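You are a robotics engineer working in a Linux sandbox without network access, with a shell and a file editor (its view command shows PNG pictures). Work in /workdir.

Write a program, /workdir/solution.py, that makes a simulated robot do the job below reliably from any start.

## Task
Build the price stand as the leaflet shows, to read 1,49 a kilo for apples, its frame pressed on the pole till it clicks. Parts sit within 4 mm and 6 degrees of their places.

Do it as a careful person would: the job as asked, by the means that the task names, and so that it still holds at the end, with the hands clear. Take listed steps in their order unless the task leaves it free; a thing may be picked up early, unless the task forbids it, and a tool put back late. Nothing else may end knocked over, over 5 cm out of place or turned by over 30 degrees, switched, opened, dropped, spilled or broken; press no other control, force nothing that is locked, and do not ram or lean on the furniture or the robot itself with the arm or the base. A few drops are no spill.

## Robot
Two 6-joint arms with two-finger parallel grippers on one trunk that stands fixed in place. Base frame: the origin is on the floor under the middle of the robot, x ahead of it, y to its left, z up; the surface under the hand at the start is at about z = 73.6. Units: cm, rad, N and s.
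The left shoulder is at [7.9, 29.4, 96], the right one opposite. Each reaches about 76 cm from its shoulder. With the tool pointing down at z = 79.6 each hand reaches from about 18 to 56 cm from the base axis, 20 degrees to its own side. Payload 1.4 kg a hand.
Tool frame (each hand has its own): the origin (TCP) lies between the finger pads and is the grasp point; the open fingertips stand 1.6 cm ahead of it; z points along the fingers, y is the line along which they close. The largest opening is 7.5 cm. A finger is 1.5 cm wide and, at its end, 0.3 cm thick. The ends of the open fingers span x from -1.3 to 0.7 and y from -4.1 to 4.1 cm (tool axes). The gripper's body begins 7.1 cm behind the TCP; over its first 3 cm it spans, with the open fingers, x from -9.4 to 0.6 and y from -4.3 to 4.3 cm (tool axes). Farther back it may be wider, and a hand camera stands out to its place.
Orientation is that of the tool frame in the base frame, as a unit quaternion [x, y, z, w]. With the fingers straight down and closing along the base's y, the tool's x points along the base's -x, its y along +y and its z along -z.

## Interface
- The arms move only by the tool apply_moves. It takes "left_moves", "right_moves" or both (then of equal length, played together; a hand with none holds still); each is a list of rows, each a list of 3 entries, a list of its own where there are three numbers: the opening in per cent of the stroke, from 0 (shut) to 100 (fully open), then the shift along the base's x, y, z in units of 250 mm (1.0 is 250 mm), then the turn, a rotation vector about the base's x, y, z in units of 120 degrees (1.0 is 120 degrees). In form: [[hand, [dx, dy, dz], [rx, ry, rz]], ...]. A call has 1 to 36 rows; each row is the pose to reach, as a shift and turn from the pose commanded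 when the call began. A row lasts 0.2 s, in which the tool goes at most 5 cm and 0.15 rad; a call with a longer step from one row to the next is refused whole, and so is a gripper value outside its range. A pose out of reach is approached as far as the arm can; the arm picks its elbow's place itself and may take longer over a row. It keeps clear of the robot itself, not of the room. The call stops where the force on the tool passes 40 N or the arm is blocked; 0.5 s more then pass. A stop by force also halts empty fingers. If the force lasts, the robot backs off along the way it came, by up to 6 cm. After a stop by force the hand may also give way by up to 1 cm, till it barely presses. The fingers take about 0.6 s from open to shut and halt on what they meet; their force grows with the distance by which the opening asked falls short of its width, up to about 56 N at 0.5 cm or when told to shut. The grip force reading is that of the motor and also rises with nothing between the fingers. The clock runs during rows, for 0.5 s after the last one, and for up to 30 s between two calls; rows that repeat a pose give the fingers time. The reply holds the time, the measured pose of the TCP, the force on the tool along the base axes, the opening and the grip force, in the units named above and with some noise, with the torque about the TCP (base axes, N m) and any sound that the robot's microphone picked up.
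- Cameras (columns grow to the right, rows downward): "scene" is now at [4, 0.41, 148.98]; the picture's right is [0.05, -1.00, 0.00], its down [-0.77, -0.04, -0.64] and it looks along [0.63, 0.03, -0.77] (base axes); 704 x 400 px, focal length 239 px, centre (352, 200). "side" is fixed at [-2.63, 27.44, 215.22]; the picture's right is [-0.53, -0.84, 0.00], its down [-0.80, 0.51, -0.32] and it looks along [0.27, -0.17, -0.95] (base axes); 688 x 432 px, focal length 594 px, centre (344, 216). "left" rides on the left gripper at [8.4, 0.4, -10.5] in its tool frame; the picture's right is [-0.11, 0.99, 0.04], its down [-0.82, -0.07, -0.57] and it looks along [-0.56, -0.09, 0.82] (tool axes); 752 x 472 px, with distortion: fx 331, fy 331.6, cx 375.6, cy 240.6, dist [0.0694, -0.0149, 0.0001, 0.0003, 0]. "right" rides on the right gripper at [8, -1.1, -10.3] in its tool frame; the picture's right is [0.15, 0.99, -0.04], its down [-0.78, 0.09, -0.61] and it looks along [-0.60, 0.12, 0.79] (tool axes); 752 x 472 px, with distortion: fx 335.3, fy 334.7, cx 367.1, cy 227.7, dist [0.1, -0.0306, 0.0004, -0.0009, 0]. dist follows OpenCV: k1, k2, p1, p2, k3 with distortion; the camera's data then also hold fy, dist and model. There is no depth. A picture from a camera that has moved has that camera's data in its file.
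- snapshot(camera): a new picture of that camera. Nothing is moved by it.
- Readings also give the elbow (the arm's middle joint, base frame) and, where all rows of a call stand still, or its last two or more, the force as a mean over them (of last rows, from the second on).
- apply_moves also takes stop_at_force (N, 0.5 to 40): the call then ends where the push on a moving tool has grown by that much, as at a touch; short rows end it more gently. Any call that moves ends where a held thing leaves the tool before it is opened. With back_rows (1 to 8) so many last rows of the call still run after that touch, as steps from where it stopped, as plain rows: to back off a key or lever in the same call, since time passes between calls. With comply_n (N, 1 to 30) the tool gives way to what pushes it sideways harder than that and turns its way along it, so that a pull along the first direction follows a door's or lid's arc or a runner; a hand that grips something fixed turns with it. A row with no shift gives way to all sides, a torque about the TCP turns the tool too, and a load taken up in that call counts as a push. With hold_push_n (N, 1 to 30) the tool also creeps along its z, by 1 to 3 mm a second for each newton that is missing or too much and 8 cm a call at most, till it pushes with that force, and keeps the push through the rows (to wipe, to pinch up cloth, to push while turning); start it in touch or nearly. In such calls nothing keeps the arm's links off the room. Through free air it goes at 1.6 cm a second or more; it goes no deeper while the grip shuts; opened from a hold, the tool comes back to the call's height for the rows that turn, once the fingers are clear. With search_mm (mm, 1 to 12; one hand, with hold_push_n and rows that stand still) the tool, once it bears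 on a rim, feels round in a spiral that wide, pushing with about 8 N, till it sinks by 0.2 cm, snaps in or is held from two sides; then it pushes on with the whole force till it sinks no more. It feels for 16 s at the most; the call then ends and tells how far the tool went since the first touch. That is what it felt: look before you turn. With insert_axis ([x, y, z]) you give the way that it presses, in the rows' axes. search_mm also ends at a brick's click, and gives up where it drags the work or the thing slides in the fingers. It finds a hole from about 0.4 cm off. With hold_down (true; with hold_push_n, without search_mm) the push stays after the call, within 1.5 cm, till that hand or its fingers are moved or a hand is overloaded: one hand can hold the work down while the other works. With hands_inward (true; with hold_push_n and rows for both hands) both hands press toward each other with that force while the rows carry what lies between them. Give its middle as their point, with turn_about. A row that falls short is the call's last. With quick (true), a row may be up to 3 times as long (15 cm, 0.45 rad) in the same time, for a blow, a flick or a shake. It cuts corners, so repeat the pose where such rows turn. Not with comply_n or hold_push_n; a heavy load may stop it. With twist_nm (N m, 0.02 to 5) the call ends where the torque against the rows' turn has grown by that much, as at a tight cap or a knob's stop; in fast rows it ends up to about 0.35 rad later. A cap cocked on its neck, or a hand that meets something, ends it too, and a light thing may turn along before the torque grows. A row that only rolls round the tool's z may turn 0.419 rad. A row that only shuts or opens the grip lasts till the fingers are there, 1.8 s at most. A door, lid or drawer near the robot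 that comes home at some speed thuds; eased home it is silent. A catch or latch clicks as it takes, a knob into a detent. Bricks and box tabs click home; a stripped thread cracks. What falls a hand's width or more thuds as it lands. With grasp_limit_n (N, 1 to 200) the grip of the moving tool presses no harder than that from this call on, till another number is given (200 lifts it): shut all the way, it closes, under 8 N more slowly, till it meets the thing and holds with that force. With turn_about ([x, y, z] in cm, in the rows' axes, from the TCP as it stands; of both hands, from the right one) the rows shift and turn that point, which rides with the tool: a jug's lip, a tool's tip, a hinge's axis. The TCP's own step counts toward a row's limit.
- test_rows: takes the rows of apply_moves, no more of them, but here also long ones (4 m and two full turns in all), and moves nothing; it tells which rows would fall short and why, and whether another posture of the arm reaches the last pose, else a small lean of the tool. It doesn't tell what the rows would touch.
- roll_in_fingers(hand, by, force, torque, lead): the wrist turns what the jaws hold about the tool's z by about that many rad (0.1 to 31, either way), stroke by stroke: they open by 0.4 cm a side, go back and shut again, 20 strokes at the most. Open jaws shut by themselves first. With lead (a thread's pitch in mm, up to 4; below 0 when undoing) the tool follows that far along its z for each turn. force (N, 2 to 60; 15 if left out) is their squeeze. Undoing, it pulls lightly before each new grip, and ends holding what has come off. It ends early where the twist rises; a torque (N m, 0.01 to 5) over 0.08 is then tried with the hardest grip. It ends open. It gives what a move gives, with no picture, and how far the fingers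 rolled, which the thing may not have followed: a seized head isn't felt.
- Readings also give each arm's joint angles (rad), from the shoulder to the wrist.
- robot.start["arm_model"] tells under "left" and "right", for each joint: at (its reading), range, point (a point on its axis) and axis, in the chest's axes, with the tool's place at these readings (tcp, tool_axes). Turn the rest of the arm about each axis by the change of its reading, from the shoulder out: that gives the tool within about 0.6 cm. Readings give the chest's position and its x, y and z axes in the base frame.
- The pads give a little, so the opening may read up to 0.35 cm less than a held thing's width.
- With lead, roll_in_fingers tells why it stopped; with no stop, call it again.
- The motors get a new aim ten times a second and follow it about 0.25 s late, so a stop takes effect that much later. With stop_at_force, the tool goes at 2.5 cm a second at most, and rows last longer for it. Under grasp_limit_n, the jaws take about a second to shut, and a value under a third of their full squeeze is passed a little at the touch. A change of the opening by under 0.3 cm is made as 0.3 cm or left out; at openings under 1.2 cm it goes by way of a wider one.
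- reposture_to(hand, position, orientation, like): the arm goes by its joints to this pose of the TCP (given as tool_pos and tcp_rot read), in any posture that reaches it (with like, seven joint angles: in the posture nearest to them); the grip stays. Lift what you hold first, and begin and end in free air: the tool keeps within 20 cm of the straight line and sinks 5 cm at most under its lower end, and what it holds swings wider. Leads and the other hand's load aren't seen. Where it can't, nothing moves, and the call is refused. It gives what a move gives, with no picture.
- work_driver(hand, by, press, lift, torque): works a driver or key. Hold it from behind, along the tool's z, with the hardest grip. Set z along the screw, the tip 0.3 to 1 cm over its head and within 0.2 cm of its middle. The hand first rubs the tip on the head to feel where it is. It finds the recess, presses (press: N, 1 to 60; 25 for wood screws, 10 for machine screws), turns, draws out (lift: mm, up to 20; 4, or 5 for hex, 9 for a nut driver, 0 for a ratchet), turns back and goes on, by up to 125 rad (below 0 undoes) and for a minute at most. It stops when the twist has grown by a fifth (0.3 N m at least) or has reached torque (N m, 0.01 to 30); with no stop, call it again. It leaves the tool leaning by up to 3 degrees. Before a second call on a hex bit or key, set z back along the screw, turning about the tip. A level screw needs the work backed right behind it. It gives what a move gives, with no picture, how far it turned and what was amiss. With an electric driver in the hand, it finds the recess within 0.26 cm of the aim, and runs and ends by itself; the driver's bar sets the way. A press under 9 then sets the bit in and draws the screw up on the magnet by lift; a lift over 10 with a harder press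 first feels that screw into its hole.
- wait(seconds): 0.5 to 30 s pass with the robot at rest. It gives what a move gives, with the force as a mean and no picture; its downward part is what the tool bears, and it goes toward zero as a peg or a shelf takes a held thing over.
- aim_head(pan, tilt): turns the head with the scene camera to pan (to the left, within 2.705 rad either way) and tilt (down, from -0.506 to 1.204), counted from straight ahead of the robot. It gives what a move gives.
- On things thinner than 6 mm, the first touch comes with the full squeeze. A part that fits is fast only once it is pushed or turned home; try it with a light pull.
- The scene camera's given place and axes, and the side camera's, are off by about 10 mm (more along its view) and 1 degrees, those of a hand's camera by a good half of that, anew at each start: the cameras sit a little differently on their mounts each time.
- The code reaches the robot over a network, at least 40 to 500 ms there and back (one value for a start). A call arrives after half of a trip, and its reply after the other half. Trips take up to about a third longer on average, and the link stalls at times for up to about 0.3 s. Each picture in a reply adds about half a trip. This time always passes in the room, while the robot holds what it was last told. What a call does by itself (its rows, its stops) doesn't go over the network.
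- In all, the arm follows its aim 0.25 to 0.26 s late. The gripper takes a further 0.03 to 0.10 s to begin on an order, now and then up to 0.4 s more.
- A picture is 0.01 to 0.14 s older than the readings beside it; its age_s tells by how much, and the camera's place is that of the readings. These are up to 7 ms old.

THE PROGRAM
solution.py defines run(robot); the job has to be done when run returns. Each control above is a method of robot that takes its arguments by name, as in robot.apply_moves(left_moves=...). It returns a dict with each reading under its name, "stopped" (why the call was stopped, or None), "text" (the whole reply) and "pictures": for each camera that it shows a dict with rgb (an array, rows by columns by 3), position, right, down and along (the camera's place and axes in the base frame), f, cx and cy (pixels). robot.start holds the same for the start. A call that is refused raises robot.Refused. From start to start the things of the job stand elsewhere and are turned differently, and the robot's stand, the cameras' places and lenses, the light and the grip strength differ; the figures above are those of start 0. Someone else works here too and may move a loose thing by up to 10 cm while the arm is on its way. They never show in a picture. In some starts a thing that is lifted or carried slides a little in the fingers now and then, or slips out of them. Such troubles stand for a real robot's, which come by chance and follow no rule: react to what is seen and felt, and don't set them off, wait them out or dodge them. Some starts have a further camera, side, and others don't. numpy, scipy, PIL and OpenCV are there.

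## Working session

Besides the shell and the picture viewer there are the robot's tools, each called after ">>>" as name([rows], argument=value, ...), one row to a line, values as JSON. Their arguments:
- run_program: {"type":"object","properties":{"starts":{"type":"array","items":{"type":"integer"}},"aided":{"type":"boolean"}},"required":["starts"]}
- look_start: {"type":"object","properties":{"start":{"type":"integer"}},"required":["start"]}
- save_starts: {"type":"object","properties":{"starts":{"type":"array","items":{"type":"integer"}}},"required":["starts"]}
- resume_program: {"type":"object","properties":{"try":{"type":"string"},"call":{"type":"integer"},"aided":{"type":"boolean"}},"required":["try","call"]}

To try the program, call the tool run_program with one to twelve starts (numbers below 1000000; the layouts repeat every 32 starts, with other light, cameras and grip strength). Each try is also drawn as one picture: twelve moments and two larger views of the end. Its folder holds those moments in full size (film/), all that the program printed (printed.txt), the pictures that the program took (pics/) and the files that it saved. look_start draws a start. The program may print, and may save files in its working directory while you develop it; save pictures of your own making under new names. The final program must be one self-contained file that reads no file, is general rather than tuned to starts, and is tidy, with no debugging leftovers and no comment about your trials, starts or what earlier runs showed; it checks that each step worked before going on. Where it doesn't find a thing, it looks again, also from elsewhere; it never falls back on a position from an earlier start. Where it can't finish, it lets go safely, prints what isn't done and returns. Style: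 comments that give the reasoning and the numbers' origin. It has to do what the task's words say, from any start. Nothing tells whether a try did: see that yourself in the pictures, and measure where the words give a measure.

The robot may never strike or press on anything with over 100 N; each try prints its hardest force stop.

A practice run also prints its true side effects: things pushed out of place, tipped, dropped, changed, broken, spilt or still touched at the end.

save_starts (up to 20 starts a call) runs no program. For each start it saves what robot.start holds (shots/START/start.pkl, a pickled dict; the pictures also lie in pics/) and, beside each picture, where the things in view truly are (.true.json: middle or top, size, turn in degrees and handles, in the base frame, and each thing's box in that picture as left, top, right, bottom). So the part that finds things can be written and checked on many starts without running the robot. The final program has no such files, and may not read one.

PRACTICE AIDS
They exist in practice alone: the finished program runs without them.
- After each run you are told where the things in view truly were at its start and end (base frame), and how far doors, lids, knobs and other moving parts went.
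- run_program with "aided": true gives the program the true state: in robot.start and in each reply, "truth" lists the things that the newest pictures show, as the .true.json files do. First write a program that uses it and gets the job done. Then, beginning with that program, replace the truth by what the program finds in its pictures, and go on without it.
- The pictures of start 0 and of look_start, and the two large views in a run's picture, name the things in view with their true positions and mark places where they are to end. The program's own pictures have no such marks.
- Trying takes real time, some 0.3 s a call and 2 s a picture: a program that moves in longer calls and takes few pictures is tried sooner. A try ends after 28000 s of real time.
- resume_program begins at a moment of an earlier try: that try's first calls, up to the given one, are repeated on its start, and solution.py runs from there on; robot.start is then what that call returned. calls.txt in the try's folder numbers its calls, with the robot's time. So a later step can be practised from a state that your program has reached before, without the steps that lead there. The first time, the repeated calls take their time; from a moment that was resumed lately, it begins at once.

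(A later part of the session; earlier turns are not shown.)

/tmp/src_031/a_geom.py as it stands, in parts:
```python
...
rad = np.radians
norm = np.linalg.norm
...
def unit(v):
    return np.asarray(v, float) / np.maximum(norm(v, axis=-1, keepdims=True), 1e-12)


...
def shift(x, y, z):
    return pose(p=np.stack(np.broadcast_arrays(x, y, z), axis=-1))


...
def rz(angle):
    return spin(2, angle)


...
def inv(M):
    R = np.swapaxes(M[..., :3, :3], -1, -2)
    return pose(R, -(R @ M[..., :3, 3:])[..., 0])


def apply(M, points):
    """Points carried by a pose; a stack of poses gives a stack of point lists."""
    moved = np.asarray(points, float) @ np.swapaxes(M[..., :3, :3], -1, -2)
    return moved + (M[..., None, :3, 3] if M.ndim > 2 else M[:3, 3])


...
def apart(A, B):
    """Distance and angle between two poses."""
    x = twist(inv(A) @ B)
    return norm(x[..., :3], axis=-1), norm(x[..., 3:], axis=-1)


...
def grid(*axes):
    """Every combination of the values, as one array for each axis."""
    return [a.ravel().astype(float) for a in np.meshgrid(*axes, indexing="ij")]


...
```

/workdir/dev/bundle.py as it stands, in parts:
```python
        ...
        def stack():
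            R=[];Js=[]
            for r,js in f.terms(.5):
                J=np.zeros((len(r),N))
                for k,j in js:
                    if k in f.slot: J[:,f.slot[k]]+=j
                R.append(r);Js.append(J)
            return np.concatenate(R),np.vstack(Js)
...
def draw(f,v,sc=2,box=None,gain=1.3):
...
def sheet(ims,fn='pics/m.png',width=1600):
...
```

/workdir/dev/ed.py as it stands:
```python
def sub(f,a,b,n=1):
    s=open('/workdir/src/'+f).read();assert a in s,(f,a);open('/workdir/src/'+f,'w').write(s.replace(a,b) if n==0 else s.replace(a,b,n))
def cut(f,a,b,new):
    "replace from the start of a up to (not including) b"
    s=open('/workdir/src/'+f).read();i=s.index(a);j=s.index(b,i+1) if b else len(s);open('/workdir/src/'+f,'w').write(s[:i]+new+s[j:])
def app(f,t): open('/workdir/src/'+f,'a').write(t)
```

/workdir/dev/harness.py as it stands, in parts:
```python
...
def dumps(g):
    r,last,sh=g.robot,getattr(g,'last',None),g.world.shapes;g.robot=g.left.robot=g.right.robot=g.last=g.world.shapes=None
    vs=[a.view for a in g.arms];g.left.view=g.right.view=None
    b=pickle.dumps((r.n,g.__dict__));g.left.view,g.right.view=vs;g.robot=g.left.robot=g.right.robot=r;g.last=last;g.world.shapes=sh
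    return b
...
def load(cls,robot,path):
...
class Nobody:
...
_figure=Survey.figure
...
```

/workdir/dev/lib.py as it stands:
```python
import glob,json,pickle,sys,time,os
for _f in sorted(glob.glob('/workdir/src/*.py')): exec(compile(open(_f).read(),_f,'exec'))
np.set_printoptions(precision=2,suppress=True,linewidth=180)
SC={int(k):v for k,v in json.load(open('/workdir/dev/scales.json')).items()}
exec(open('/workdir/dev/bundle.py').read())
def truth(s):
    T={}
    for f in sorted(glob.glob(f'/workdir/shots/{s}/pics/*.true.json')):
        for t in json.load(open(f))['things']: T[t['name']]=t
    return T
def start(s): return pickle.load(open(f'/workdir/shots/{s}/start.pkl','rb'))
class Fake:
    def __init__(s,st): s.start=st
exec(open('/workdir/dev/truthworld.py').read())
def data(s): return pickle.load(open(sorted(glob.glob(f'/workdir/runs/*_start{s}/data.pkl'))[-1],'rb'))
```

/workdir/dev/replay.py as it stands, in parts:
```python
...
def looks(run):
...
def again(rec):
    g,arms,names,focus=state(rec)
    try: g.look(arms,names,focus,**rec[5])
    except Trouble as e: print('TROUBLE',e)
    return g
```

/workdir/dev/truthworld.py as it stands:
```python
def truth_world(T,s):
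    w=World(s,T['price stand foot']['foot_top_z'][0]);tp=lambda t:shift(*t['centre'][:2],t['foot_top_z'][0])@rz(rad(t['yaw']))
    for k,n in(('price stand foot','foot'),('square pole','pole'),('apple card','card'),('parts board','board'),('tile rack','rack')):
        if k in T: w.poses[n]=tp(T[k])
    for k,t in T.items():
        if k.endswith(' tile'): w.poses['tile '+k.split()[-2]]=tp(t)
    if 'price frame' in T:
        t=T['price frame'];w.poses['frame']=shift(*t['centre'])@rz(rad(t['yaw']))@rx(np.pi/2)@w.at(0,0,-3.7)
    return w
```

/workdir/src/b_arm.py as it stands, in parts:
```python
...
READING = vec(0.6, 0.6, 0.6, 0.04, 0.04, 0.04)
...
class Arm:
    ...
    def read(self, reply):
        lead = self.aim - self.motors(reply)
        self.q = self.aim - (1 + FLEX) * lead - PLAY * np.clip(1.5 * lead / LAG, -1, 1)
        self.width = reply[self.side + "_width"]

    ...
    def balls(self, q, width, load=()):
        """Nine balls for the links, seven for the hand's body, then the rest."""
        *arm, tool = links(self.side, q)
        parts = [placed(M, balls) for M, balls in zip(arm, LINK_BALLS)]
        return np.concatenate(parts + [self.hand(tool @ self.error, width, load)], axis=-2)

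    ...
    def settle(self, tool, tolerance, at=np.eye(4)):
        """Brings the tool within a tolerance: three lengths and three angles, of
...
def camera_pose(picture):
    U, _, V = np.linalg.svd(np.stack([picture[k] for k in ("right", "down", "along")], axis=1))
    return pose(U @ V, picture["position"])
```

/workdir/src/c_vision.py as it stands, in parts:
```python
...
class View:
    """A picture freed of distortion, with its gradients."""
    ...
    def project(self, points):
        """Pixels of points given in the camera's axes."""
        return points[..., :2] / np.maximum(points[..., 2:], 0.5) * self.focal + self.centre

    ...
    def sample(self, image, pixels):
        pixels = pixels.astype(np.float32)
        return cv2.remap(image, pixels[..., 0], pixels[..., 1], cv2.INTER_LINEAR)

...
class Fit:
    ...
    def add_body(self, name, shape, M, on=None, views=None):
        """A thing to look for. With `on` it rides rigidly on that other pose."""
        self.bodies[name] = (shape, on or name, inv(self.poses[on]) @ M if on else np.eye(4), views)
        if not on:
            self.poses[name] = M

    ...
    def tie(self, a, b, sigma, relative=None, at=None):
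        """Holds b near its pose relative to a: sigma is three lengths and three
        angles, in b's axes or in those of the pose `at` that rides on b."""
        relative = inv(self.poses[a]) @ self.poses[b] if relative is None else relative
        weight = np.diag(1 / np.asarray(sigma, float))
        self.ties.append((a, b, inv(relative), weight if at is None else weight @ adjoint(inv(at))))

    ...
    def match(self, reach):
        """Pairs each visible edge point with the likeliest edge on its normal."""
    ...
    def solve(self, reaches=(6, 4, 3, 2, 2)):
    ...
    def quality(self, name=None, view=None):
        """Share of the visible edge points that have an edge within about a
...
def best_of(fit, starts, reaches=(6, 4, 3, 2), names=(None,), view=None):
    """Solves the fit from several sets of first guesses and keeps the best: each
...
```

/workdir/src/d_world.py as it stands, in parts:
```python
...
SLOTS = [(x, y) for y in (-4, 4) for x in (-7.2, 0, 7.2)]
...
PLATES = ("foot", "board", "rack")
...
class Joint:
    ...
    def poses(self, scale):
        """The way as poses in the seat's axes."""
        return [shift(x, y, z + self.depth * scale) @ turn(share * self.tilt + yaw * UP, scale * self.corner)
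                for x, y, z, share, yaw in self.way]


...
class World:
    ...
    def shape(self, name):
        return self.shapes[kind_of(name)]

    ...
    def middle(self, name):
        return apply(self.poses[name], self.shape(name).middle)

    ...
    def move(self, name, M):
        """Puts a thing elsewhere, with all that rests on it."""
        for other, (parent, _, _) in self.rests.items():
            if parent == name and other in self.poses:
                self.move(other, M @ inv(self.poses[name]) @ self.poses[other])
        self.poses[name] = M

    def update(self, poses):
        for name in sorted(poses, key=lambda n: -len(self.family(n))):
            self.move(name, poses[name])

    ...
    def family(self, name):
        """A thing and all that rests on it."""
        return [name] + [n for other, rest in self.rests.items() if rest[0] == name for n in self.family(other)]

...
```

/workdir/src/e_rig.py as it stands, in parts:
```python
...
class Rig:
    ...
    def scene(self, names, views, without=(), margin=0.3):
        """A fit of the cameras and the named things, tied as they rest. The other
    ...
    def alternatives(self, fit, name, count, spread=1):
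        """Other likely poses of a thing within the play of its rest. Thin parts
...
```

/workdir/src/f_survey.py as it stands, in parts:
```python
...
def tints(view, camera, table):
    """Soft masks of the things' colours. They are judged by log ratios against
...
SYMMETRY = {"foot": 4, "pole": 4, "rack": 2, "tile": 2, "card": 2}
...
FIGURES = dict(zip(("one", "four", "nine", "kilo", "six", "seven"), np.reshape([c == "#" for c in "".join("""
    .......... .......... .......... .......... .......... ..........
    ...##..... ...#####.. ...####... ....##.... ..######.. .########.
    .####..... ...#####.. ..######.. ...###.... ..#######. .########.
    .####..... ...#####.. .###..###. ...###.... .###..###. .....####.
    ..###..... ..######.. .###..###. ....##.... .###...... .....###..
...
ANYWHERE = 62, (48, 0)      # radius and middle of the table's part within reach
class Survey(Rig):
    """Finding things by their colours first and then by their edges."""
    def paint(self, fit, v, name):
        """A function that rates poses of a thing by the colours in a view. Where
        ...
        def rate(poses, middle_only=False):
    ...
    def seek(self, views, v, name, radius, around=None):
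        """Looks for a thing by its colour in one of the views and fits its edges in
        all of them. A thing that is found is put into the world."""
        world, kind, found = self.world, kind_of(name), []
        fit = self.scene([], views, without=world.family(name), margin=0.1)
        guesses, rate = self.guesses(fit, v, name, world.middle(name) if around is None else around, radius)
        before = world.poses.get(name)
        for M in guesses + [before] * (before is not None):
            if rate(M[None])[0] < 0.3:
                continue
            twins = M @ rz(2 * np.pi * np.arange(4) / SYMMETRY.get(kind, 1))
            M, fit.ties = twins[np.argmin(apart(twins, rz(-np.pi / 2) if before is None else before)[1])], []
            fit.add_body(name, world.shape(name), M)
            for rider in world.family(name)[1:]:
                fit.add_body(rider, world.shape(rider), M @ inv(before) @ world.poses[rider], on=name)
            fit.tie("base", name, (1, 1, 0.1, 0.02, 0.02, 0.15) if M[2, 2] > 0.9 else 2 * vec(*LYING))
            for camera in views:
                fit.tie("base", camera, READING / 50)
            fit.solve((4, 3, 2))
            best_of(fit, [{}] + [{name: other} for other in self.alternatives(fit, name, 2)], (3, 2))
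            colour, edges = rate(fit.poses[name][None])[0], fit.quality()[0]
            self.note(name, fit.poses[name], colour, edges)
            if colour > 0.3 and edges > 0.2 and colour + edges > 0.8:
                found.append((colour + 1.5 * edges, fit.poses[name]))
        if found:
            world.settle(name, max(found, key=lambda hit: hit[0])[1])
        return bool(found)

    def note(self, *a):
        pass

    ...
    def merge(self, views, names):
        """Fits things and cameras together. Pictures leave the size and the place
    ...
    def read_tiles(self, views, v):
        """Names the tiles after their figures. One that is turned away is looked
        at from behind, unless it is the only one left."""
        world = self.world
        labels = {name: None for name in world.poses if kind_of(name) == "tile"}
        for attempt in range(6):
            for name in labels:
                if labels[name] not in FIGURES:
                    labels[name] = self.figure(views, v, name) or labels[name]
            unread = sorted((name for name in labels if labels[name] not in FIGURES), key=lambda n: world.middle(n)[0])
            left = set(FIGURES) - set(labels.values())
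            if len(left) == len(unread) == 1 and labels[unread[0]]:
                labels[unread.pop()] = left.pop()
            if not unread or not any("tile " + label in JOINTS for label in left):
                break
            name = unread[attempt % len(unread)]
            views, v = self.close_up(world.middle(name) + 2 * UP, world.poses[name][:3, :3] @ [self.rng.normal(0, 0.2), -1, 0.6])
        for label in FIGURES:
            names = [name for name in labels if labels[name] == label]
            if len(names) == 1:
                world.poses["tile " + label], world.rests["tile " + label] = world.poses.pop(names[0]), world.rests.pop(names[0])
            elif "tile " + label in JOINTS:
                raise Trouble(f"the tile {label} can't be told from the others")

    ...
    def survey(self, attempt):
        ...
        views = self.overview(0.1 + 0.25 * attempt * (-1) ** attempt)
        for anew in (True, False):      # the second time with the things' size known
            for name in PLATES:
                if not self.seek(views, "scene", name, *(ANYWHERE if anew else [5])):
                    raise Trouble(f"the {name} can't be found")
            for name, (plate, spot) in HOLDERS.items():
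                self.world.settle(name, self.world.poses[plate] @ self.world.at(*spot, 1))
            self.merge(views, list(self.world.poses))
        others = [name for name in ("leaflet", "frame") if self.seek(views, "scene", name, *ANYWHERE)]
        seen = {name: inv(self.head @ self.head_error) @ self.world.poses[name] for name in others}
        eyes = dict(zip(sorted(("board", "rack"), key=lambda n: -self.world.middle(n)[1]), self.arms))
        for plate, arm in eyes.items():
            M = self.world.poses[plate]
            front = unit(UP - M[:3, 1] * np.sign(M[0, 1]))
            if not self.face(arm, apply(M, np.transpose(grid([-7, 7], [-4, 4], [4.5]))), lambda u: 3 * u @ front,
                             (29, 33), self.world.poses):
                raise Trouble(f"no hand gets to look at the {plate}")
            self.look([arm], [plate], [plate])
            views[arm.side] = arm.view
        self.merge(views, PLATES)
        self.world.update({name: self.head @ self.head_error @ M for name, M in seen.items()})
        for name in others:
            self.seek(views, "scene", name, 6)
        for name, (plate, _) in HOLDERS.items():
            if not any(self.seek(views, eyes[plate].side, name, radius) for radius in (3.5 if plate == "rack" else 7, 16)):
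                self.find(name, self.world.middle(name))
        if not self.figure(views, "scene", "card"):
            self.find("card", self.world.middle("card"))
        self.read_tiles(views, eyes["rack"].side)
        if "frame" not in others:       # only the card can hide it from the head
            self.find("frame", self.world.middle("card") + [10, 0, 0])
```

```bash
cd /workdir && cat dev/sv2.py dev/x_data.py; ls runs/*/data.pkl | wc -l; ls runs/*/looks.pkl | tr '\n' ' '; cat dev/bundle.py | grep -n "^def\|^class"
```

```text
exec(open('dev/lib.py').read())
ims=[];out=[]
for s in range(96,108):
    d=data(s);tw=truth_world(d['truth'],SC[s%32]);g=Job.__new__(Job);g.__dict__,views=pickle.load(open(f'/tmp/sv{s}.pkl','rb'));w=g.world
    f=g.scene([],views);view=views['right'];cam=f.poses['right'];red=tints(view,cam,w.table)['red']
    for n in w.poses:
        if 'tile' not in n: continue
        m=min((m for m in tw.poses if 'tile' in m),key=lambda m:norm((tw.poses[m]-w.poses[n])[:3,3]))
        z,x=grid(np.linspace(5.8,0,117),np.linspace(-2,2,81));px=view.project(apply(inv(cam)@w.poses[n],np.c_[x,0*x-.2,z]*w.scale)).reshape(117,81,2)
        im=view.sample(view.rgb,px);r=view.sample(red,px);out.append((s,m,r))
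        ims.append(np.vstack([im,np.dstack([(np.clip(r/1.5,0,1)*255).astype('uint8')]*3)]))
pickle.dump(out,open('/tmp/tiles.pkl','wb'));sheet(ims,width=81*24)
def run(robot):
    g=Job(Proxy(robot));out={}
    aided_world(g);w=g.world;out['head']=g.robot.rep;out['truth']=g.robot.truth
    for a,n,d in((g.right,'rack',(25,29)),(g.left,'board',(30,34))):
        M=w.poses[n];want=unit(M[:3,:3]@[0,-1,1])
        if not g.face(a,apply(M,[[x,y,4.5] for x in(-7,7) for y in(-5,3)]),lambda u:3*u@want,d,without=list(w.poses)): print('no view',n);continue
        out[a.side]=dict(pic=robot.snapshot(camera=a.side)['pictures'][a.side],q=a.q,width=a.width)
    out['start']=dict(robot.start);out['start']['pictures']={k:v for k,v in robot.start['pictures'].items() if k in('left','right')}
    pickle.dump(out,open('data.pkl','wb'))
12
runs/016_start0/looks.pkl runs/017_start0/looks.pkl runs/020_start0/looks.pkl runs/021_start0/looks.pkl runs/022_start0/looks.pkl runs/023_start0/looks.pkl runs/024_start0/looks.pkl runs/024_start2/looks.pkl runs/025_start2/looks.pkl runs/025_start35/looks.pkl runs/026_start0/looks.pkl runs/026_start2/looks.pkl runs/027_start2/looks.pkl runs/028_start2/looks.pkl runs/031_start0/looks.pkl runs/031_start3/looks.pkl runs/031_start4/looks.pkl runs/031_start6/looks.pkl runs/032_start6/looks.pkl runs/033_start0/looks.pkl runs/033_start3/looks.pkl runs/033_start6/looks.pkl runs/033_start7/looks.pkl runs/033_start8/looks.pkl runs/033_start9/looks.pkl runs/034_start6/looks.pkl runs/035_start0/looks.pkl runs/036_start3/looks.pkl runs/037_start6/looks.pkl runs/038_start128/looks.pkl runs/038_start129/looks.pkl runs/039_start130/looks.pkl runs/039_start131/looks.pkl runs/039_start132/looks.pkl runs/039_start133/looks.pkl runs/039_start134/looks.pkl runs/039_start135/looks.pkl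 runs/039_start136/looks.pkl runs/039_start137/looks.pkl runs/039_start138/looks.pkl runs/039_start139/looks.pkl runs/039_start141/looks.pkl runs/039_start142/looks.pkl 2:def schur(fits,points_of,x,sig,x0):
27:def draw(f,v,sc=2,box=None,gain=1.3):
40:def sheet(ims,fn='pics/m.png',width=1600):
```

```bash
cd /workdir && python3 - <<'E'
exec(open('dev/lib.py').read())
import glob
for s in sorted(int(d.split('/')[-1]) for d in glob.glob('shots/*')):
    T=truth(s)
    if 'parts board' not in T: print(s,'no board');continue
    tp=lambda t:shift(*t['centre'])@rz(rad(t['yaw']))
    B=tp(T['parts board']);R=tp(T['tile rack']);out=[]
    for k,t in T.items():
        if k=='square pole':
            p=apply(inv(B),t['centre'])
            if abs(p[0]-11.3)>1.2 or abs(p[1])>.5 or t['tilt']>5: out.append(('pole',p.round(1),t['tilt'],t['yaw']-T['parts board']['yaw']))
        if k=='apple card':
            p=apply(inv(B),t['centre'])
            if abs(p[0]+3)>.6 or abs(p[1]-4.25)>.8 or t['tilt']>6: out.append(('card',p.round(1),t['tilt'],t['yaw']-T['parts board']['yaw']))
        if k.endswith('tile'):
            p=apply(inv(R),t['centre'])
            if min(norm(p[:2]-np.array(x)) for x in SLOTS)>.8 or t['tilt']>9: out.append((k,p.round(1),t['tilt']))
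    f=T.get('price frame')
    print(s,s%32,'frame',f and (f['centre'],f['yaw'],f['tilt'],apply(inv(B),f['centre']).round(0)[:2]),*out)
E
```

```text
0 0 frame ([35.9, 45.5, 75.6], -48.0, 90, array([-9., -4.])) ('kilo tile', array([-7.3,  5. ,  2.5]), 4)
1 1 frame ([40.2, 25.8, 75.8], -130.0, 94, array([ -6., -10.])) ('figure nine tile', array([-6.5,  5. ,  2.5]), 2)
2 2 frame ([37.5, 33.6, 75.1], 15.0, 94, array([-8., -8.]))
3 3 frame ([42.4, 37.0, 76.1], 51.0, 86, array([-8., -8.]))
4 4 frame ([43.4, 19.5, 76.2], 9.0, 90, array([ 11., -12.])) ('pole', array([ 8.4, -0.6,  3.4]), 0, 96.0)
5 5 frame ([35.3, 24.3, 74.4], 96.0, 90, array([-12., -17.]))
6 6 frame ([42.3, 10.8, 74.2], -68.0, 90, array([ 22., -13.])) ('pole', array([ 9.4, -0.7,  3.8]), 0, 84.0)
7 7 frame ([39.4, -4.4, 74.4], 82.0, 90, array([35.,  5.]))
8 8 frame ([37.9, 24.5, 76.4], 157.0, 90, array([  4., -10.]))
9 9 frame ([35.2, 20.2, 75.8], -32.0, 93, array([-2., -9.]))
10 10 frame ([34.9, 24.9, 75.7], -108.0, 90, array([ 14., -12.]))
11 11 frame ([73.9, 31.8, 75.2], 93.0, 90, array([-6., 28.])) ('kilo tile', array([-8. , -2.8,  2.4]), 7)
12 12 frame ([65.5, 22.9, 74.7], 92.0, 90, array([ 5., 14.]))
13 13 frame ([35.5, 31.6, 76.1], -41.0, 93, array([ -1., -10.]))
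14 14 frame ([31.9, 31.1, 75.4], 103.0, 83, array([ 0., -9.]))
15 15 frame ([40.8, 34.8, 76.1], -19.0, 89, array([  2., -10.]))
16 16 frame ([57.7, 24.5, 75.0], 87.0, 90, array([ 3., 13.]))
17 17 frame ([48.0, 32.5, 75.9], -120.0, 95, array([  1., -10.]))
18 18 frame ([29.5, 33.3, 75.4], -80.0, 98, array([  2., -10.]))
19 19 frame ([38.9, 12.9, 75.2], -138.0, 90, array([  7., -21.])) ('pole', array([7.5, 0.6, 3.3]), 0, -3.0) ('card', array([-3.7,  1.8,  5.1]), 3, -9.0)
20 20 frame ([42.2, 46.3, 75.9], 18.0, 83, array([ -1., -14.])) ('pole', array([ 9.5, -0.8,  3.8]), 0, 274.0)
21 21 frame ([49.3, 27.5, 76.1], 32.0, 81, array([-12., -11.]))
22 22 frame ([32.1, 34.7, 76.6], -159.0, 94, array([ 4., -9.]))
23 23 frame ([34.5, 30.0, 75.5], 69.0, 90, array([  8., -12.])) ('card', array([-1.9,  3.4,  5.4]), 3, 0.0)
24 24 frame ([65.9, 20.9, 74.3], 92.0, 90, array([11., 25.]))
25 25 frame ([34.0, 47.2, 75.5], 100.0, 90, array([ -7., -25.]))
26 26 frame ([34.3, 20.8, 75.9], -35.0, 90, array([  8., -18.])) ('pole', array([8.1, 0.2, 3.4]), 0, 172.0)
27 27 frame ([40.2, 40.1, 76.6], -22.0, 95, array([-12.,  -7.]))
28 28 frame ([37.3, 36.4, 75.3], 11.0, 88, array([ -3., -10.]))
29 29 frame ([38.3, 23.9, 75.5], 42.0, 90, array([-4., -8.]))
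30 30 frame ([46.4, 27.9, 76.7], -20.0, 92, array([  6., -11.]))
31 31 frame ([40.8, 16.8, 75.7], 56.0, 90, array([  6., -13.]))
32 0 frame ([35.9, 45.5, 75.6], -48.0, 90, array([-9., -4.])) ('kilo tile', array([-7.3,  5.1,  2.5]), 4)
33 1 frame ([40.2, 25.8, 75.8], -130.0, 94, array([ -6., -10.])) ('figure nine tile', array([-6.5,  5. ,  2.5]), 2)
34 2 frame ([37.5, 33.6, 75.1], 15.0, 94, array([-8., -8.]))
43 11 frame ([73.9, 31.8, 75.2], 93.0, 90, array([-6., 28.])) ('kilo tile', array([-8. , -2.8,  2.4]), 7)Traceback (most recent call last):
  File "<stdin>", line 7, in <module>
KeyError: 'tile rack'
```

```bash
cd /workdir && cat > /tmp/e.py <<'E'
exec(open('/workdir/dev/ed.py').read())
cut('f_survey.py','        before = world.poses.get(name)\n','    def note(','''        rates = [rate] + [self.paint(fit, "scene", name) for other in views if v != other == "scene"]
        before = world.poses.get(name)
        for M in guesses + [before] * (before is not None):
            if rate(M[None])[0] < 0.3:
                continue
            twins = M @ rz(2 * np.pi * np.arange(4) / SYMMETRY.get(kind, 1))
            M, fit.ties = twins[np.argmin(apart(twins, rz(-np.pi / 2) if before is None else before)[1])], []
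            fit.add_body(name, world.shape(name), M)
            for rider in world.family(name)[1:]:
                fit.add_body(rider, world.shape(rider), M @ inv(before) @ world.poses[rider], on=name)
            fit.tie("base", name, (1, 1, 0.1, 0.02, 0.02, 0.15) if M[2, 2] > 0.9 else (1, 0.5, 1, 0.07, 0.12, 0.07))
            for camera in views:
                fit.tie("base", camera, READING / 50)
            fit.solve((4, 3, 2))
            M = best_of(fit, [{}] + [{name: other} for other in self.alternatives(fit, name, 2)], (3, 2)).poses[name]
            colour, edges = np.mean([rate(M[None])[0] for rate in rates]), fit.quality()[0]
            self.note(name, M, colour, edges)
            if colour > 0.3 and edges > 0.2 and colour + edges > 0.8:
                # Most likely it is still where it was thought to be.
                moved = 0 if before is None else np.minimum(apart(M, before), 1).sum()
                found.append((colour + 1.5 * edges - 0.12 * moved, M))
        if found:
            # One view tells the distance poorly, but nothing lies under the table.
            M = max(found, key=lambda hit: hit[0])[1]
            sight, sunk = (fit.poses[v] - M)[:3, 3], world.table - world.balls(name, M, 0)[:, 2].min()
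            world.settle(name, shift(*max(sunk - 0.1, 0) * sight / sight[2]) @ M if M[2, 2] < 0.9 else M)
        return bool(found)

''')
sub('f_survey.py','''        self.merge(views, PLATES)
        self.world.update({name: self.head @ self.head_error @ M for name, M in seen.items()})
        for name in others:
''','''        self.find_parts(views, eyes)

    def find_parts(self, views, eyes):
        """Finds the parts in the head's picture and in those of the hand that looks
        at their plate, and tells their fronts from their backs."""
        others, head = [name for name in ("leaflet", "frame") if name in self.world.poses], self.head @ self.head_error
        self.merge(views, PLATES)
        for name in others:
            self.world.move(name, self.head @ self.head_error @ inv(head) @ self.world.poses[name])
''')
sub('f_survey.py','''        others = [name for name in ("leaflet", "frame") if self.seek(views, "scene", name, *ANYWHERE)]
        seen = {name: inv(self.head @ self.head_error) @ self.world.poses[name] for name in others}
''','''        for name in ("leaflet", "frame"):
            self.seek(views, "scene", name, *ANYWHERE)
''')
E
python3 /tmp/e.py; cat > dev/sv3.py <<'E'
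# offline replay of the survey's second half
exec(open('dev/replay.py').read())
SC={int(k):v for k,v in json.load(open('/workdir/dev/scales.json')).items()}
def truth(s):
    T={}
    for f in sorted(glob.glob(f'/workdir/shots/{s}/pics/*.true.json')):
        for t in json.load(open(f))['things']: T[t['name']]=t
    return T
Survey.seek=_seek
if '-v' not in sys.argv: Survey.note=lambda *a:None
class Stop(Exception): pass
def stop(s,*a): raise Stop(a[0] if isinstance(a[0],str) else 'close')
Survey.find=Survey.close_up=stop
def pic(f): p=json.load(open(f[:-3]+'json'));p['rgb']=cv2.imread(f)[...,::-1];return View(p)
def prepare(r):
    L=looks('*start'+r);k=sorted(L)[:2];g=again(L[k[1]]);P=L[k[1]][-1]
    views={'scene':pic(P[max(c for c in P if c<k[0])]),L[k[0]][2][0]:pic(P[k[0]]),L[k[1]][2][0]:pic(P[k[1]])}
    return g,views,{L[c][3][0]:getattr(g,L[c][2][0]) for c in k}
if __name__=='__main__':
  for r in [a for a in sys.argv[1:] if a[0]!='-']:
    g,views,eyes=prepare(r);labs=[]
    Survey.figure=lambda s,*a:(labs.append(_figure(s,*a)),labs[-1])[1]
    try: g.find_parts(views,eyes);end='ok'
    except (Stop,Trouble) as e: end=str(e)
    T=truth(int(r)%32);w=g.world;out=[]
    key={'foot':'price stand foot','pole':'square pole','card':'apple card','frame':'price frame'}
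    off=np.mean([w.poses[n][:2,3]-T[k]['centre'][:2] for n,k in(('board','parts board'),('rack','tile rack'))],0);off=np.r_[off,w.table-T['parts board']['foot_top_z'][0]]
    for n in w.poses:
        if n in key or 'tile' in n:
            e=min((w.middle(n)-off-t['centre'] for k,t in T.items() if (k==key[n] if n in key else k.endswith('tile'))),key=norm)
            if norm(e)>.6: out.append(f'{n}{e.round(1)}')
    print(r,'scale %.3f/%.3f'%(w.scale,SC[int(r)%32]),end,labs,*out,flush=True)
    pickle.dump((dumps(g),views),open(f'/tmp/sv{r}.pkl','wb'))
E
(python3 dev/sv3.py 128 129 130 131 132 133 134 > /tmp/o1 2>&1 & python3 dev/sv3.py 135 136 137 138 139 141 142 > /tmp/o2 2>&1; wait; cat /tmp/o1 /tmp/o2)
```

```text
128 scale 0.967/0.962 ok ['apples', 'nine', 'seven', 'one', 'kilo', 'six', 'four']
129 scale 0.999/0.993 close ['apples', 'one', 'seven', 'back', 'back', 'six', 'four']
130 scale 1.009/1.007 ok ['apples', 'nine', 'seven', 'one', 'kilo', 'six', 'four']
131 scale 1.003/0.990 close ['apples', None, 'seven', 'one', 'kilo', 'six', 'four'] card[0.6 0.3 0.1] tile 6[-0.5 -0.5  0.1] frame[0.3 0.5 0.1]
132 scale 0.947/0.948 close ['apples', 'nine', 'seven', 'one', 'kilo', 'six', None] card[-1.   0.2 -0. ] tile 1[ 0.8 -0.2 -0. ] tile 2[ 1.1 -0.1 -0. ] tile 3[ 1.2 -0.2 -0. ] tile 5[ 0.7 -0.  -0.1] tile 6[ 0.8  0.  -0. ]
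133 scale 1.010/0.997 ok ['apples', 'nine', 'seven', 'one', 'kilo', 'six', 'four']
134 scale 1.057/1.059 close ['apples', 'nine', 'seven', None, 'kilo', 'six', 'four']
135 scale 0.939/0.945 ok ['apples', 'nine', 'seven', 'one', 'kilo', 'six', 'four']
136 scale 0.939/0.924 ok ['apples', 'nine', 'seven', 'one', 'kilo', 'six', 'four']
137 scale 1.005/0.993 ok ['apples', 'nine', 'seven', 'one', 'kilo', 'six', 'four']
138 scale 1.054/1.038 close ['apples', None, 'seven', 'one', 'kilo', 'six', 'four'] frame[-0.4  0.1  0.4]
139 scale 0.968/0.968 ok ['apples', 'kilo', 'seven', 'one', 'nine', 'six', 'four']
141 scale 1.030/1.024 ok ['apples', 'nine', 'seven', 'one', 'kilo', 'six', 'four']
142 scale 1.030/1.026 close ['apples', 'nine', 'seven', None, 'kilo', 'six', 'four']
```

```bash
cd /workdir && cat > dev/sv4.py <<'E'
__name__='x';exec(open('dev/sv3.py').read());ims=[]
for r in sys.argv[1:]:
    b,views=pickle.load(open(f'/tmp/sv{r}.pkl','rb'));g=load(Job,Nobody(),b);w=g.world
    view=views['right'];cam=g.scene([],views).poses['right'];m=tints(view,cam,w.table);out=[]
    for n in w.poses:
        if 'tile' not in n: continue
        M=w.poses[n];M=M@rz(np.pi*(unit(w.middle(n)-cam[:3,3])@M[:3,1]<0))
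        def px(x,z): return view.project(apply(inv(cam)@M,np.stack([x,0*x-.2,z],-1)*w.scale))
        z,x=grid(np.linspace(6.2,0,125),np.linspace(-2.4,2.4,97));ims.append(view.sample(view.rgb,px(x,z).reshape(125,97,2)))
        z,x=grid(5.15-0.3*np.arange(12),0.25*np.arange(-4.5,5));y=view.sample(m['yellow']*view.free,px(x[None],z[None])).mean()
        dx,dz=grid(*[np.linspace(-0.3,0.3,7)]*2);red=view.sample(m['red']*view.free,px(x+dx[:,None],z+dz[:,None]))
        c=sorted((np.corrcoef(b,red)[0,1:].max(),l) for l,b in FIGURES.items())
        out.append('%s y%.2f %.2f/%.2f'%(c[-1][1],y,c[-1][0],c[-2][0]))
    print(r,' | '.join(out))
sheet(ims,width=97*12)
E
python3 dev/sv4.py 131 132 134 138 142 139; grep -n "figure\|Trouble\|look" runs/039_start138/log.txt | head -32 | cut -c1-100 | tr '\n' ';'
```

```text
131 seven y0.40 0.50/0.39 | seven y1.00 0.95/0.53 | one y1.00 0.94/0.51 | kilo y1.00 0.88/0.51 | six y1.00 0.91/0.75 | four y1.00 0.92/0.53
132 nine y1.00 0.92/0.66 | seven y1.00 0.93/0.53 | one y1.00 0.92/0.51 | kilo y0.96 0.87/0.53 | six y0.96 0.86/0.68 | four y0.80 0.80/0.52
134 nine y0.97 0.92/0.71 | seven y0.99 0.94/0.49 | one y0.75 0.82/0.49 | kilo y1.00 0.87/0.52 | six y1.00 0.93/0.75 | four y1.00 0.93/0.56
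138 nine y0.56 0.56/0.51 | seven y1.00 0.95/0.52 | one y1.00 0.94/0.53 | kilo y1.00 0.84/0.51 | six y1.00 0.93/0.72 | four y1.00 0.92/0.54
142 nine y0.99 0.94/0.73 | seven y0.99 0.94/0.54 | one y0.77 0.91/0.49 | kilo y1.00 0.87/0.53 | six y1.00 0.93/0.76 | four y0.94 0.93/0.54
139 one y1.00 0.91/0.52 | four y0.94 0.82/0.53 | nine y0.98 0.82/0.67 | kilo y0.93 0.81/0.47 | six y0.99 0.91/0.72 | seven y1.00 0.92/0.54
68: look[8] l doubt[2.0] 2.9s board:0.71 dl[-1.57  1.59 -0.16 -0.27 -1.2   3.94] d_board[ 0.23 -0.09;70: look[10] r doubt[2.0] 5.5s rack:0.68 dr[-1.1   0.25  0.14  0.52 -0.62  6.32] d_rack[-0.04 -0.12 ;151: figure card scene apples;152: figure tile 1 right None;153: figure tile 2 right seven;154: figure tile 3 right one;155: figure tile 4 right kilo;156: figure tile 5 right six;157: figure tile 6 right four;160: look[13] r doubt[1.0] 2.4s foot:0.45 board:0.69 rack:0.63 dr[ 0.8   0.04 -0.59  0.14  0.07 -0. ;161: figure tile 1 right None;163: look[15] r doubt[1.0] 2.1s foot:0.72 board:0.75 rack:0.58 dr[ 0.24 -0.2   0.72  0.59 -0.53  0.3;164: figure tile 1 right None;166: look[17] r doubt[0.24] 1.8s foot:0.72 board:0.76 rack:0.55 dr[ 0.03  0.01 -0.02 -0.14 -0.01 -0.;167: figure tile 1 right None;169: look[19] r doubt[0.22] 1.7s foot:0.75 board:0.80 rack:0.57 dr[-0.08  0.02 -0.01 -0.12 -0.1   0.;170: figure tile 1 right None;172: look[21] r doubt[0.21] 1.6s foot:0.74 board:0.78 rack:0.57 dr[ 0.06 -0.02  0.02  0.12  0.19 -0.;173: figure tile 1 right None;175: look[23] r doubt[0.22] 1.7s foot:0.79 board:0.74 rack:0.56 dr[-0.01 -0.    0.    0.01 -0.08  0.;176:Trouble with the survey: the tile nine can't be told from the others;240: look[30] l doubt[2.0] 2.5s board:0.73 dl[-1.62  1.56 -0.08 -0.4  -0.99  3.7 ] d_board[ 0.23 -0.;242: look[32] r doubt[2.0] 2.4s rack:0.72 dr[-1.29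  0.41  0.32  0.55 -0.53  6.21] d_rack[-0.04 -0.16;323: figure card scene apples;324: figure tile 1 right None;325: figure tile 2 right seven;326: figure tile 3 right one;327: figure tile 4 right kilo;328: figure tile 5 right six;329: figure tile 6 right four;332: look[35] r doubt[0.9] 2.2s foot:0.81 board:0.92 rack:0.68 dr[ 0.25 -0.16  0.01  0.25 -0.66  0.4;333: figure tile 1 right nine;
```

View /workdir/pics/m.png

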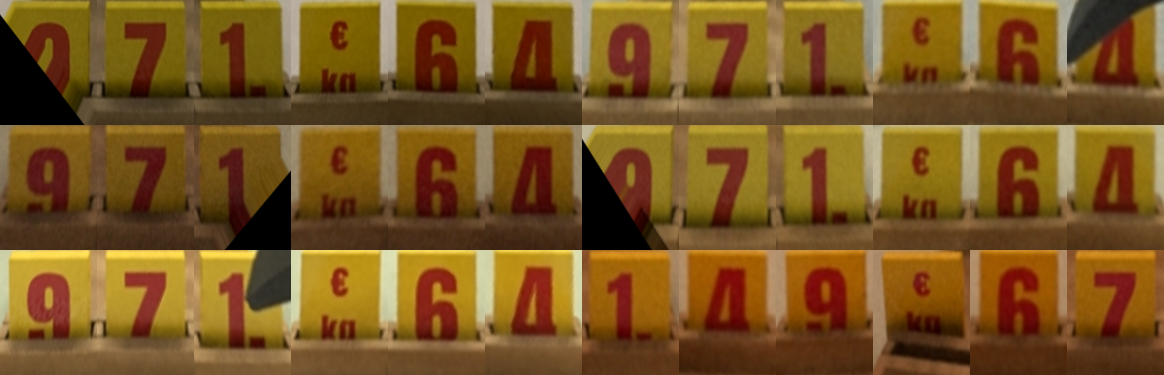

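```bash
cd /workdir && cat dev/ks.py; python3 - <<'E'
exec(open('dev/replay.py').read())
ims=[]
for r,cs in(('138',(13,15,21)),('139',(13,15,21))):
    P=looks('*start'+r)[13][-1]
    for c in cs: ims.append(cv2.resize(cv2.imread(P[c])[...,::-1],None,fx=.6,fy=.6,interpolation=cv2.INTER_AREA))
sheet(ims,width=1400)
E
grep -n "figure\|Trouble\|look" runs/039_start139/log.txt | head -22 | cut -c1-70 | tr '\n' ';'
```

```text
# ks.py run scale names...  : sheet of the debug drawings
import sys,glob,cv2,numpy as np
exec(open('/workdir/dev/bundle.py').read())
d=glob.glob(f'/workdir/runs/{sys.argv[1]}*')[0];h=int(sys.argv[2]);ims=[]
for k in sys.argv[3:]:
    for f in sorted(glob.glob(f'{d}/k{k}*.jpg')):
        im=cv2.imread(f)[...,::-1];s=min(h/im.shape[0],1.6*h/im.shape[1],1.5);im=cv2.resize(im,None,fx=s,fy=s,interpolation=cv2.INTER_AREA).copy()
        cv2.putText(im,f.split('/')[-1][1:-4],(2,14),0,.5,(255,0,255),2);ims.append(im)
sheet(ims,'/workdir/pics/m.png',1800)
68: look[8] l doubt[2.0] 2.3s board:0.69 dl[ 0.14 -0.14  0.11  1.01 -0;70: look[10] r doubt[2.0] 4.0s rack:0.70 dr[-0.45 -0.7  -0.65  0.04 -4;151: figure card scene apples;152: figure tile 1 right None;153: figure tile 2 right seven;154: figure tile 3 right one;155: figure tile 4 right nine;156: figure tile 5 right six;157: figure tile 6 right four;160: look[14] r doubt[1.0] 4.9s foot:0.90 board:0.65 rack:0.54 dr[ 0.4;161: figure tile 1 right None;163: look[16] r doubt[0.41] 1.8s foot:0.88 board:0.67 rack:0.44 dr[ 0.;164: figure tile 1 right None;166: look[18] r doubt[1.0] 3.1s foot:0.93 board:0.00 rack:0.56 dr[-0.4;167: figure tile 1 right None;169: look[20] r doubt[0.27] 1.3s foot:0.98 board:0.00 rack:0.51 dr[ 0.;170: figure tile 1 right None;172: look[22] r doubt[1.0] 3.0s foot:0.98 board:0.68 rack:0.46 dr[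 0.5;173: figure tile 1 right None;175: look[24] r doubt[0.76] 3.1s foot:0.93 board:0.74 rack:0.57 dr[-0.;176:Trouble with the survey: the tile kilo can't be told from the othe;240: look[32] l doubt[2.0] 2.4s board:0.72 dl[ 0.63 -0.17 -0.03  1.32 ;Traceback (most recent call last):
  File "<stdin>", line 4, in <module>
KeyError: 13
```

View /workdir/pics/m.png

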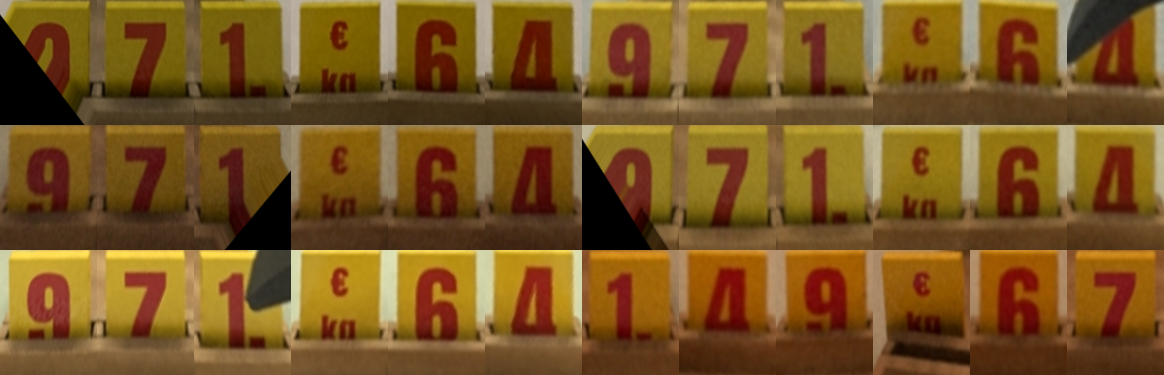

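```bash
cd /workdir && python3 - <<'E'
exec(open('dev/replay.py').read())
ims=[]
for r,cs in(('138',(13,15)),('139',(14,18))):
    L=looks('*start'+r)
    for c in cs:
        g=again(L[c]);a=getattr(g,L[c][2][0]);f=g.scene([n for n in g.world.poses if 'tile' in n or n=='rack'],{a.side:a.view});f.match(2)
        im=draw(f,a.side,2,True);s=330/im.shape[0];ims.append(cv2.resize(im,None,fx=s,fy=s,interpolation=cv2.INTER_AREA));print(g.world.poses['tile 1'][:3,2:].T)
sheet(ims,width=1800)
E
```

```text
[[-0.97 -0.25 -0.02]
 [46.73 -9.62 74.93]]
[[-0.97 -0.24 -0.02]
 [46.66 -9.58 74.9 ]]
[[  0.97   0.23   0.01]
 [ 35.43 -17.42  74.6 ]]
[[  0.97   0.24   0.01]
 [ 35.55 -17.58  74.59]]
```

View /workdir/pics/m.png

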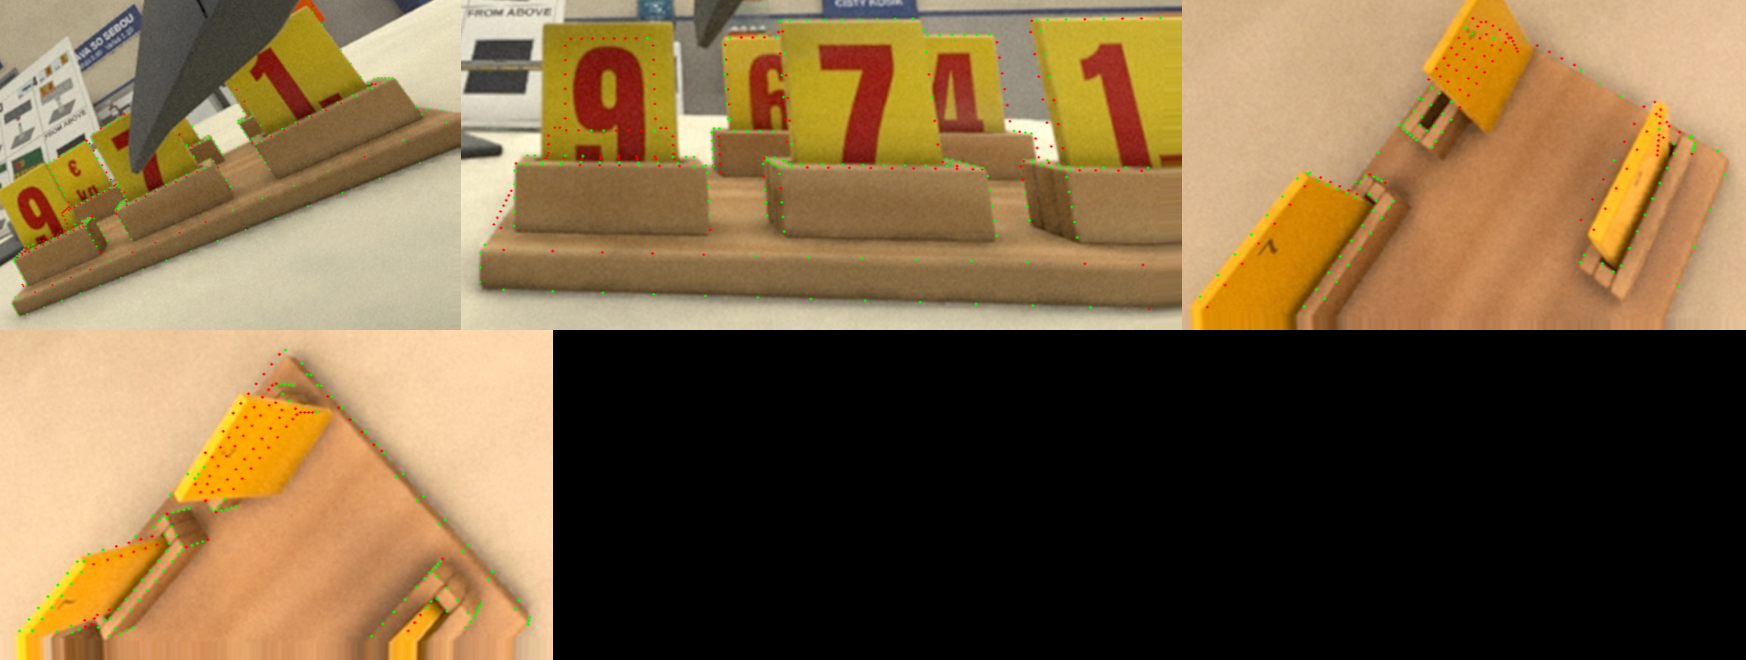

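```bash
cd /workdir && cat > /tmp/e.py <<'E'
exec(open('/workdir/dev/ed.py').read())
sub('f_survey.py','''[self.rng.normal(0, 0.2), -1, 0.6])
''','''[self.rng.normal(0, 0.2), -1, 0.6])
            self.seek(views, v, name, 3)
''')
E
python3 /tmp/e.py; python3 - <<'E'
exec(open('dev/lib.py').read())
ims=[]
for L in (11,12,16,24,19):
    fs=[f for f in glob.glob('shots/*/pics/000_side.png') if int(f.split('/')[1])%32==L];v='side'
    if not fs: fs=[f'shots/{L}/pics/000_scene.png']
    p=json.load(open(fs[0][:-3]+'json'));im=cv2.imread(fs[0])[...,::-1];p['rgb']=im;V=View(p)
    c=V.project(apply(inv(camera_pose(p)),[56,22,76])).astype(int);r=110 if 'side' in fs[0] else 70
    im=cv2.copyMakeBorder(im,200,200,200,200,0)[200+c[1]-r:200+c[1]+r,200+c[0]-r:200+c[0]+r];ims.append(cv2.resize(im,(360,360),interpolation=cv2.INTER_CUBIC))
    T=truth(L);print(L,SC[L],[(k[-5:],T[k]['centre'],T[k]['yaw']) for k in('price frame','parts board','apple card','leaflet','square pole','price stand foot') if k in T])
sheet(ims,width=1800)
E
```

```text
11 0.9675213675213675 [('frame', [73.9, 31.8, 75.2], 93.0), ('board', [45.6, 25.5, 75.7], -89.0), (' card', [49.9, 28.4, 81.1], -89.0), (' pole', [45.7, 14.6, 79.2], -81.0), (' foot', [51.1, 1.1, 75.6], 175.0)]
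12 1.021272554605888 [('frame', [65.5, 22.9, 74.7], 92.0), ('board', [51.5, 28.4, 75.3], -91.0), (' card', [56.1, 31.4, 80.9], -91.0), (' pole', [51.3, 16.9, 78.9], -84.0), (' foot', [45.6, -2.8, 75.2], -3.0)]
16 1.0831433998100664 [('frame', [57.7, 24.5, 75.0], 87.0), ('board', [45.2, 28.7, 75.6], -94.0), (' card', [50.3, 31.6, 81.7], -94.0), ('aflet', [72.7, 0.6, 87.1], -92.0), (' pole', [44.4, 16.5, 79.5], -99.0), (' foot', [44.6, 1.5, 75.5], -135.0)]
24 0.9943494776828109 [('frame', [65.9, 20.9, 74.3], 92.0), ('board', [43.5, 36.2, 74.9], -100.0), (' card', [48.4, 38.3, 80.5], -100.0), (' pole', [41.5, 25.1, 78.5], 80.0), (' foot', [49.3, 7.1, 74.8], 40.0)]
19 0.9237416904083572 [('frame', [38.9, 12.9, 75.2], -138.0), ('board', [53.6, 28.8, 75.8], -61.0), (' card', [53.4, 32.9, 80.9], -70.0), (' pole', [57.8, 22.5, 79.1], -64.0), (' foot', [57.9, -0.6, 75.7], 98.0)]
```

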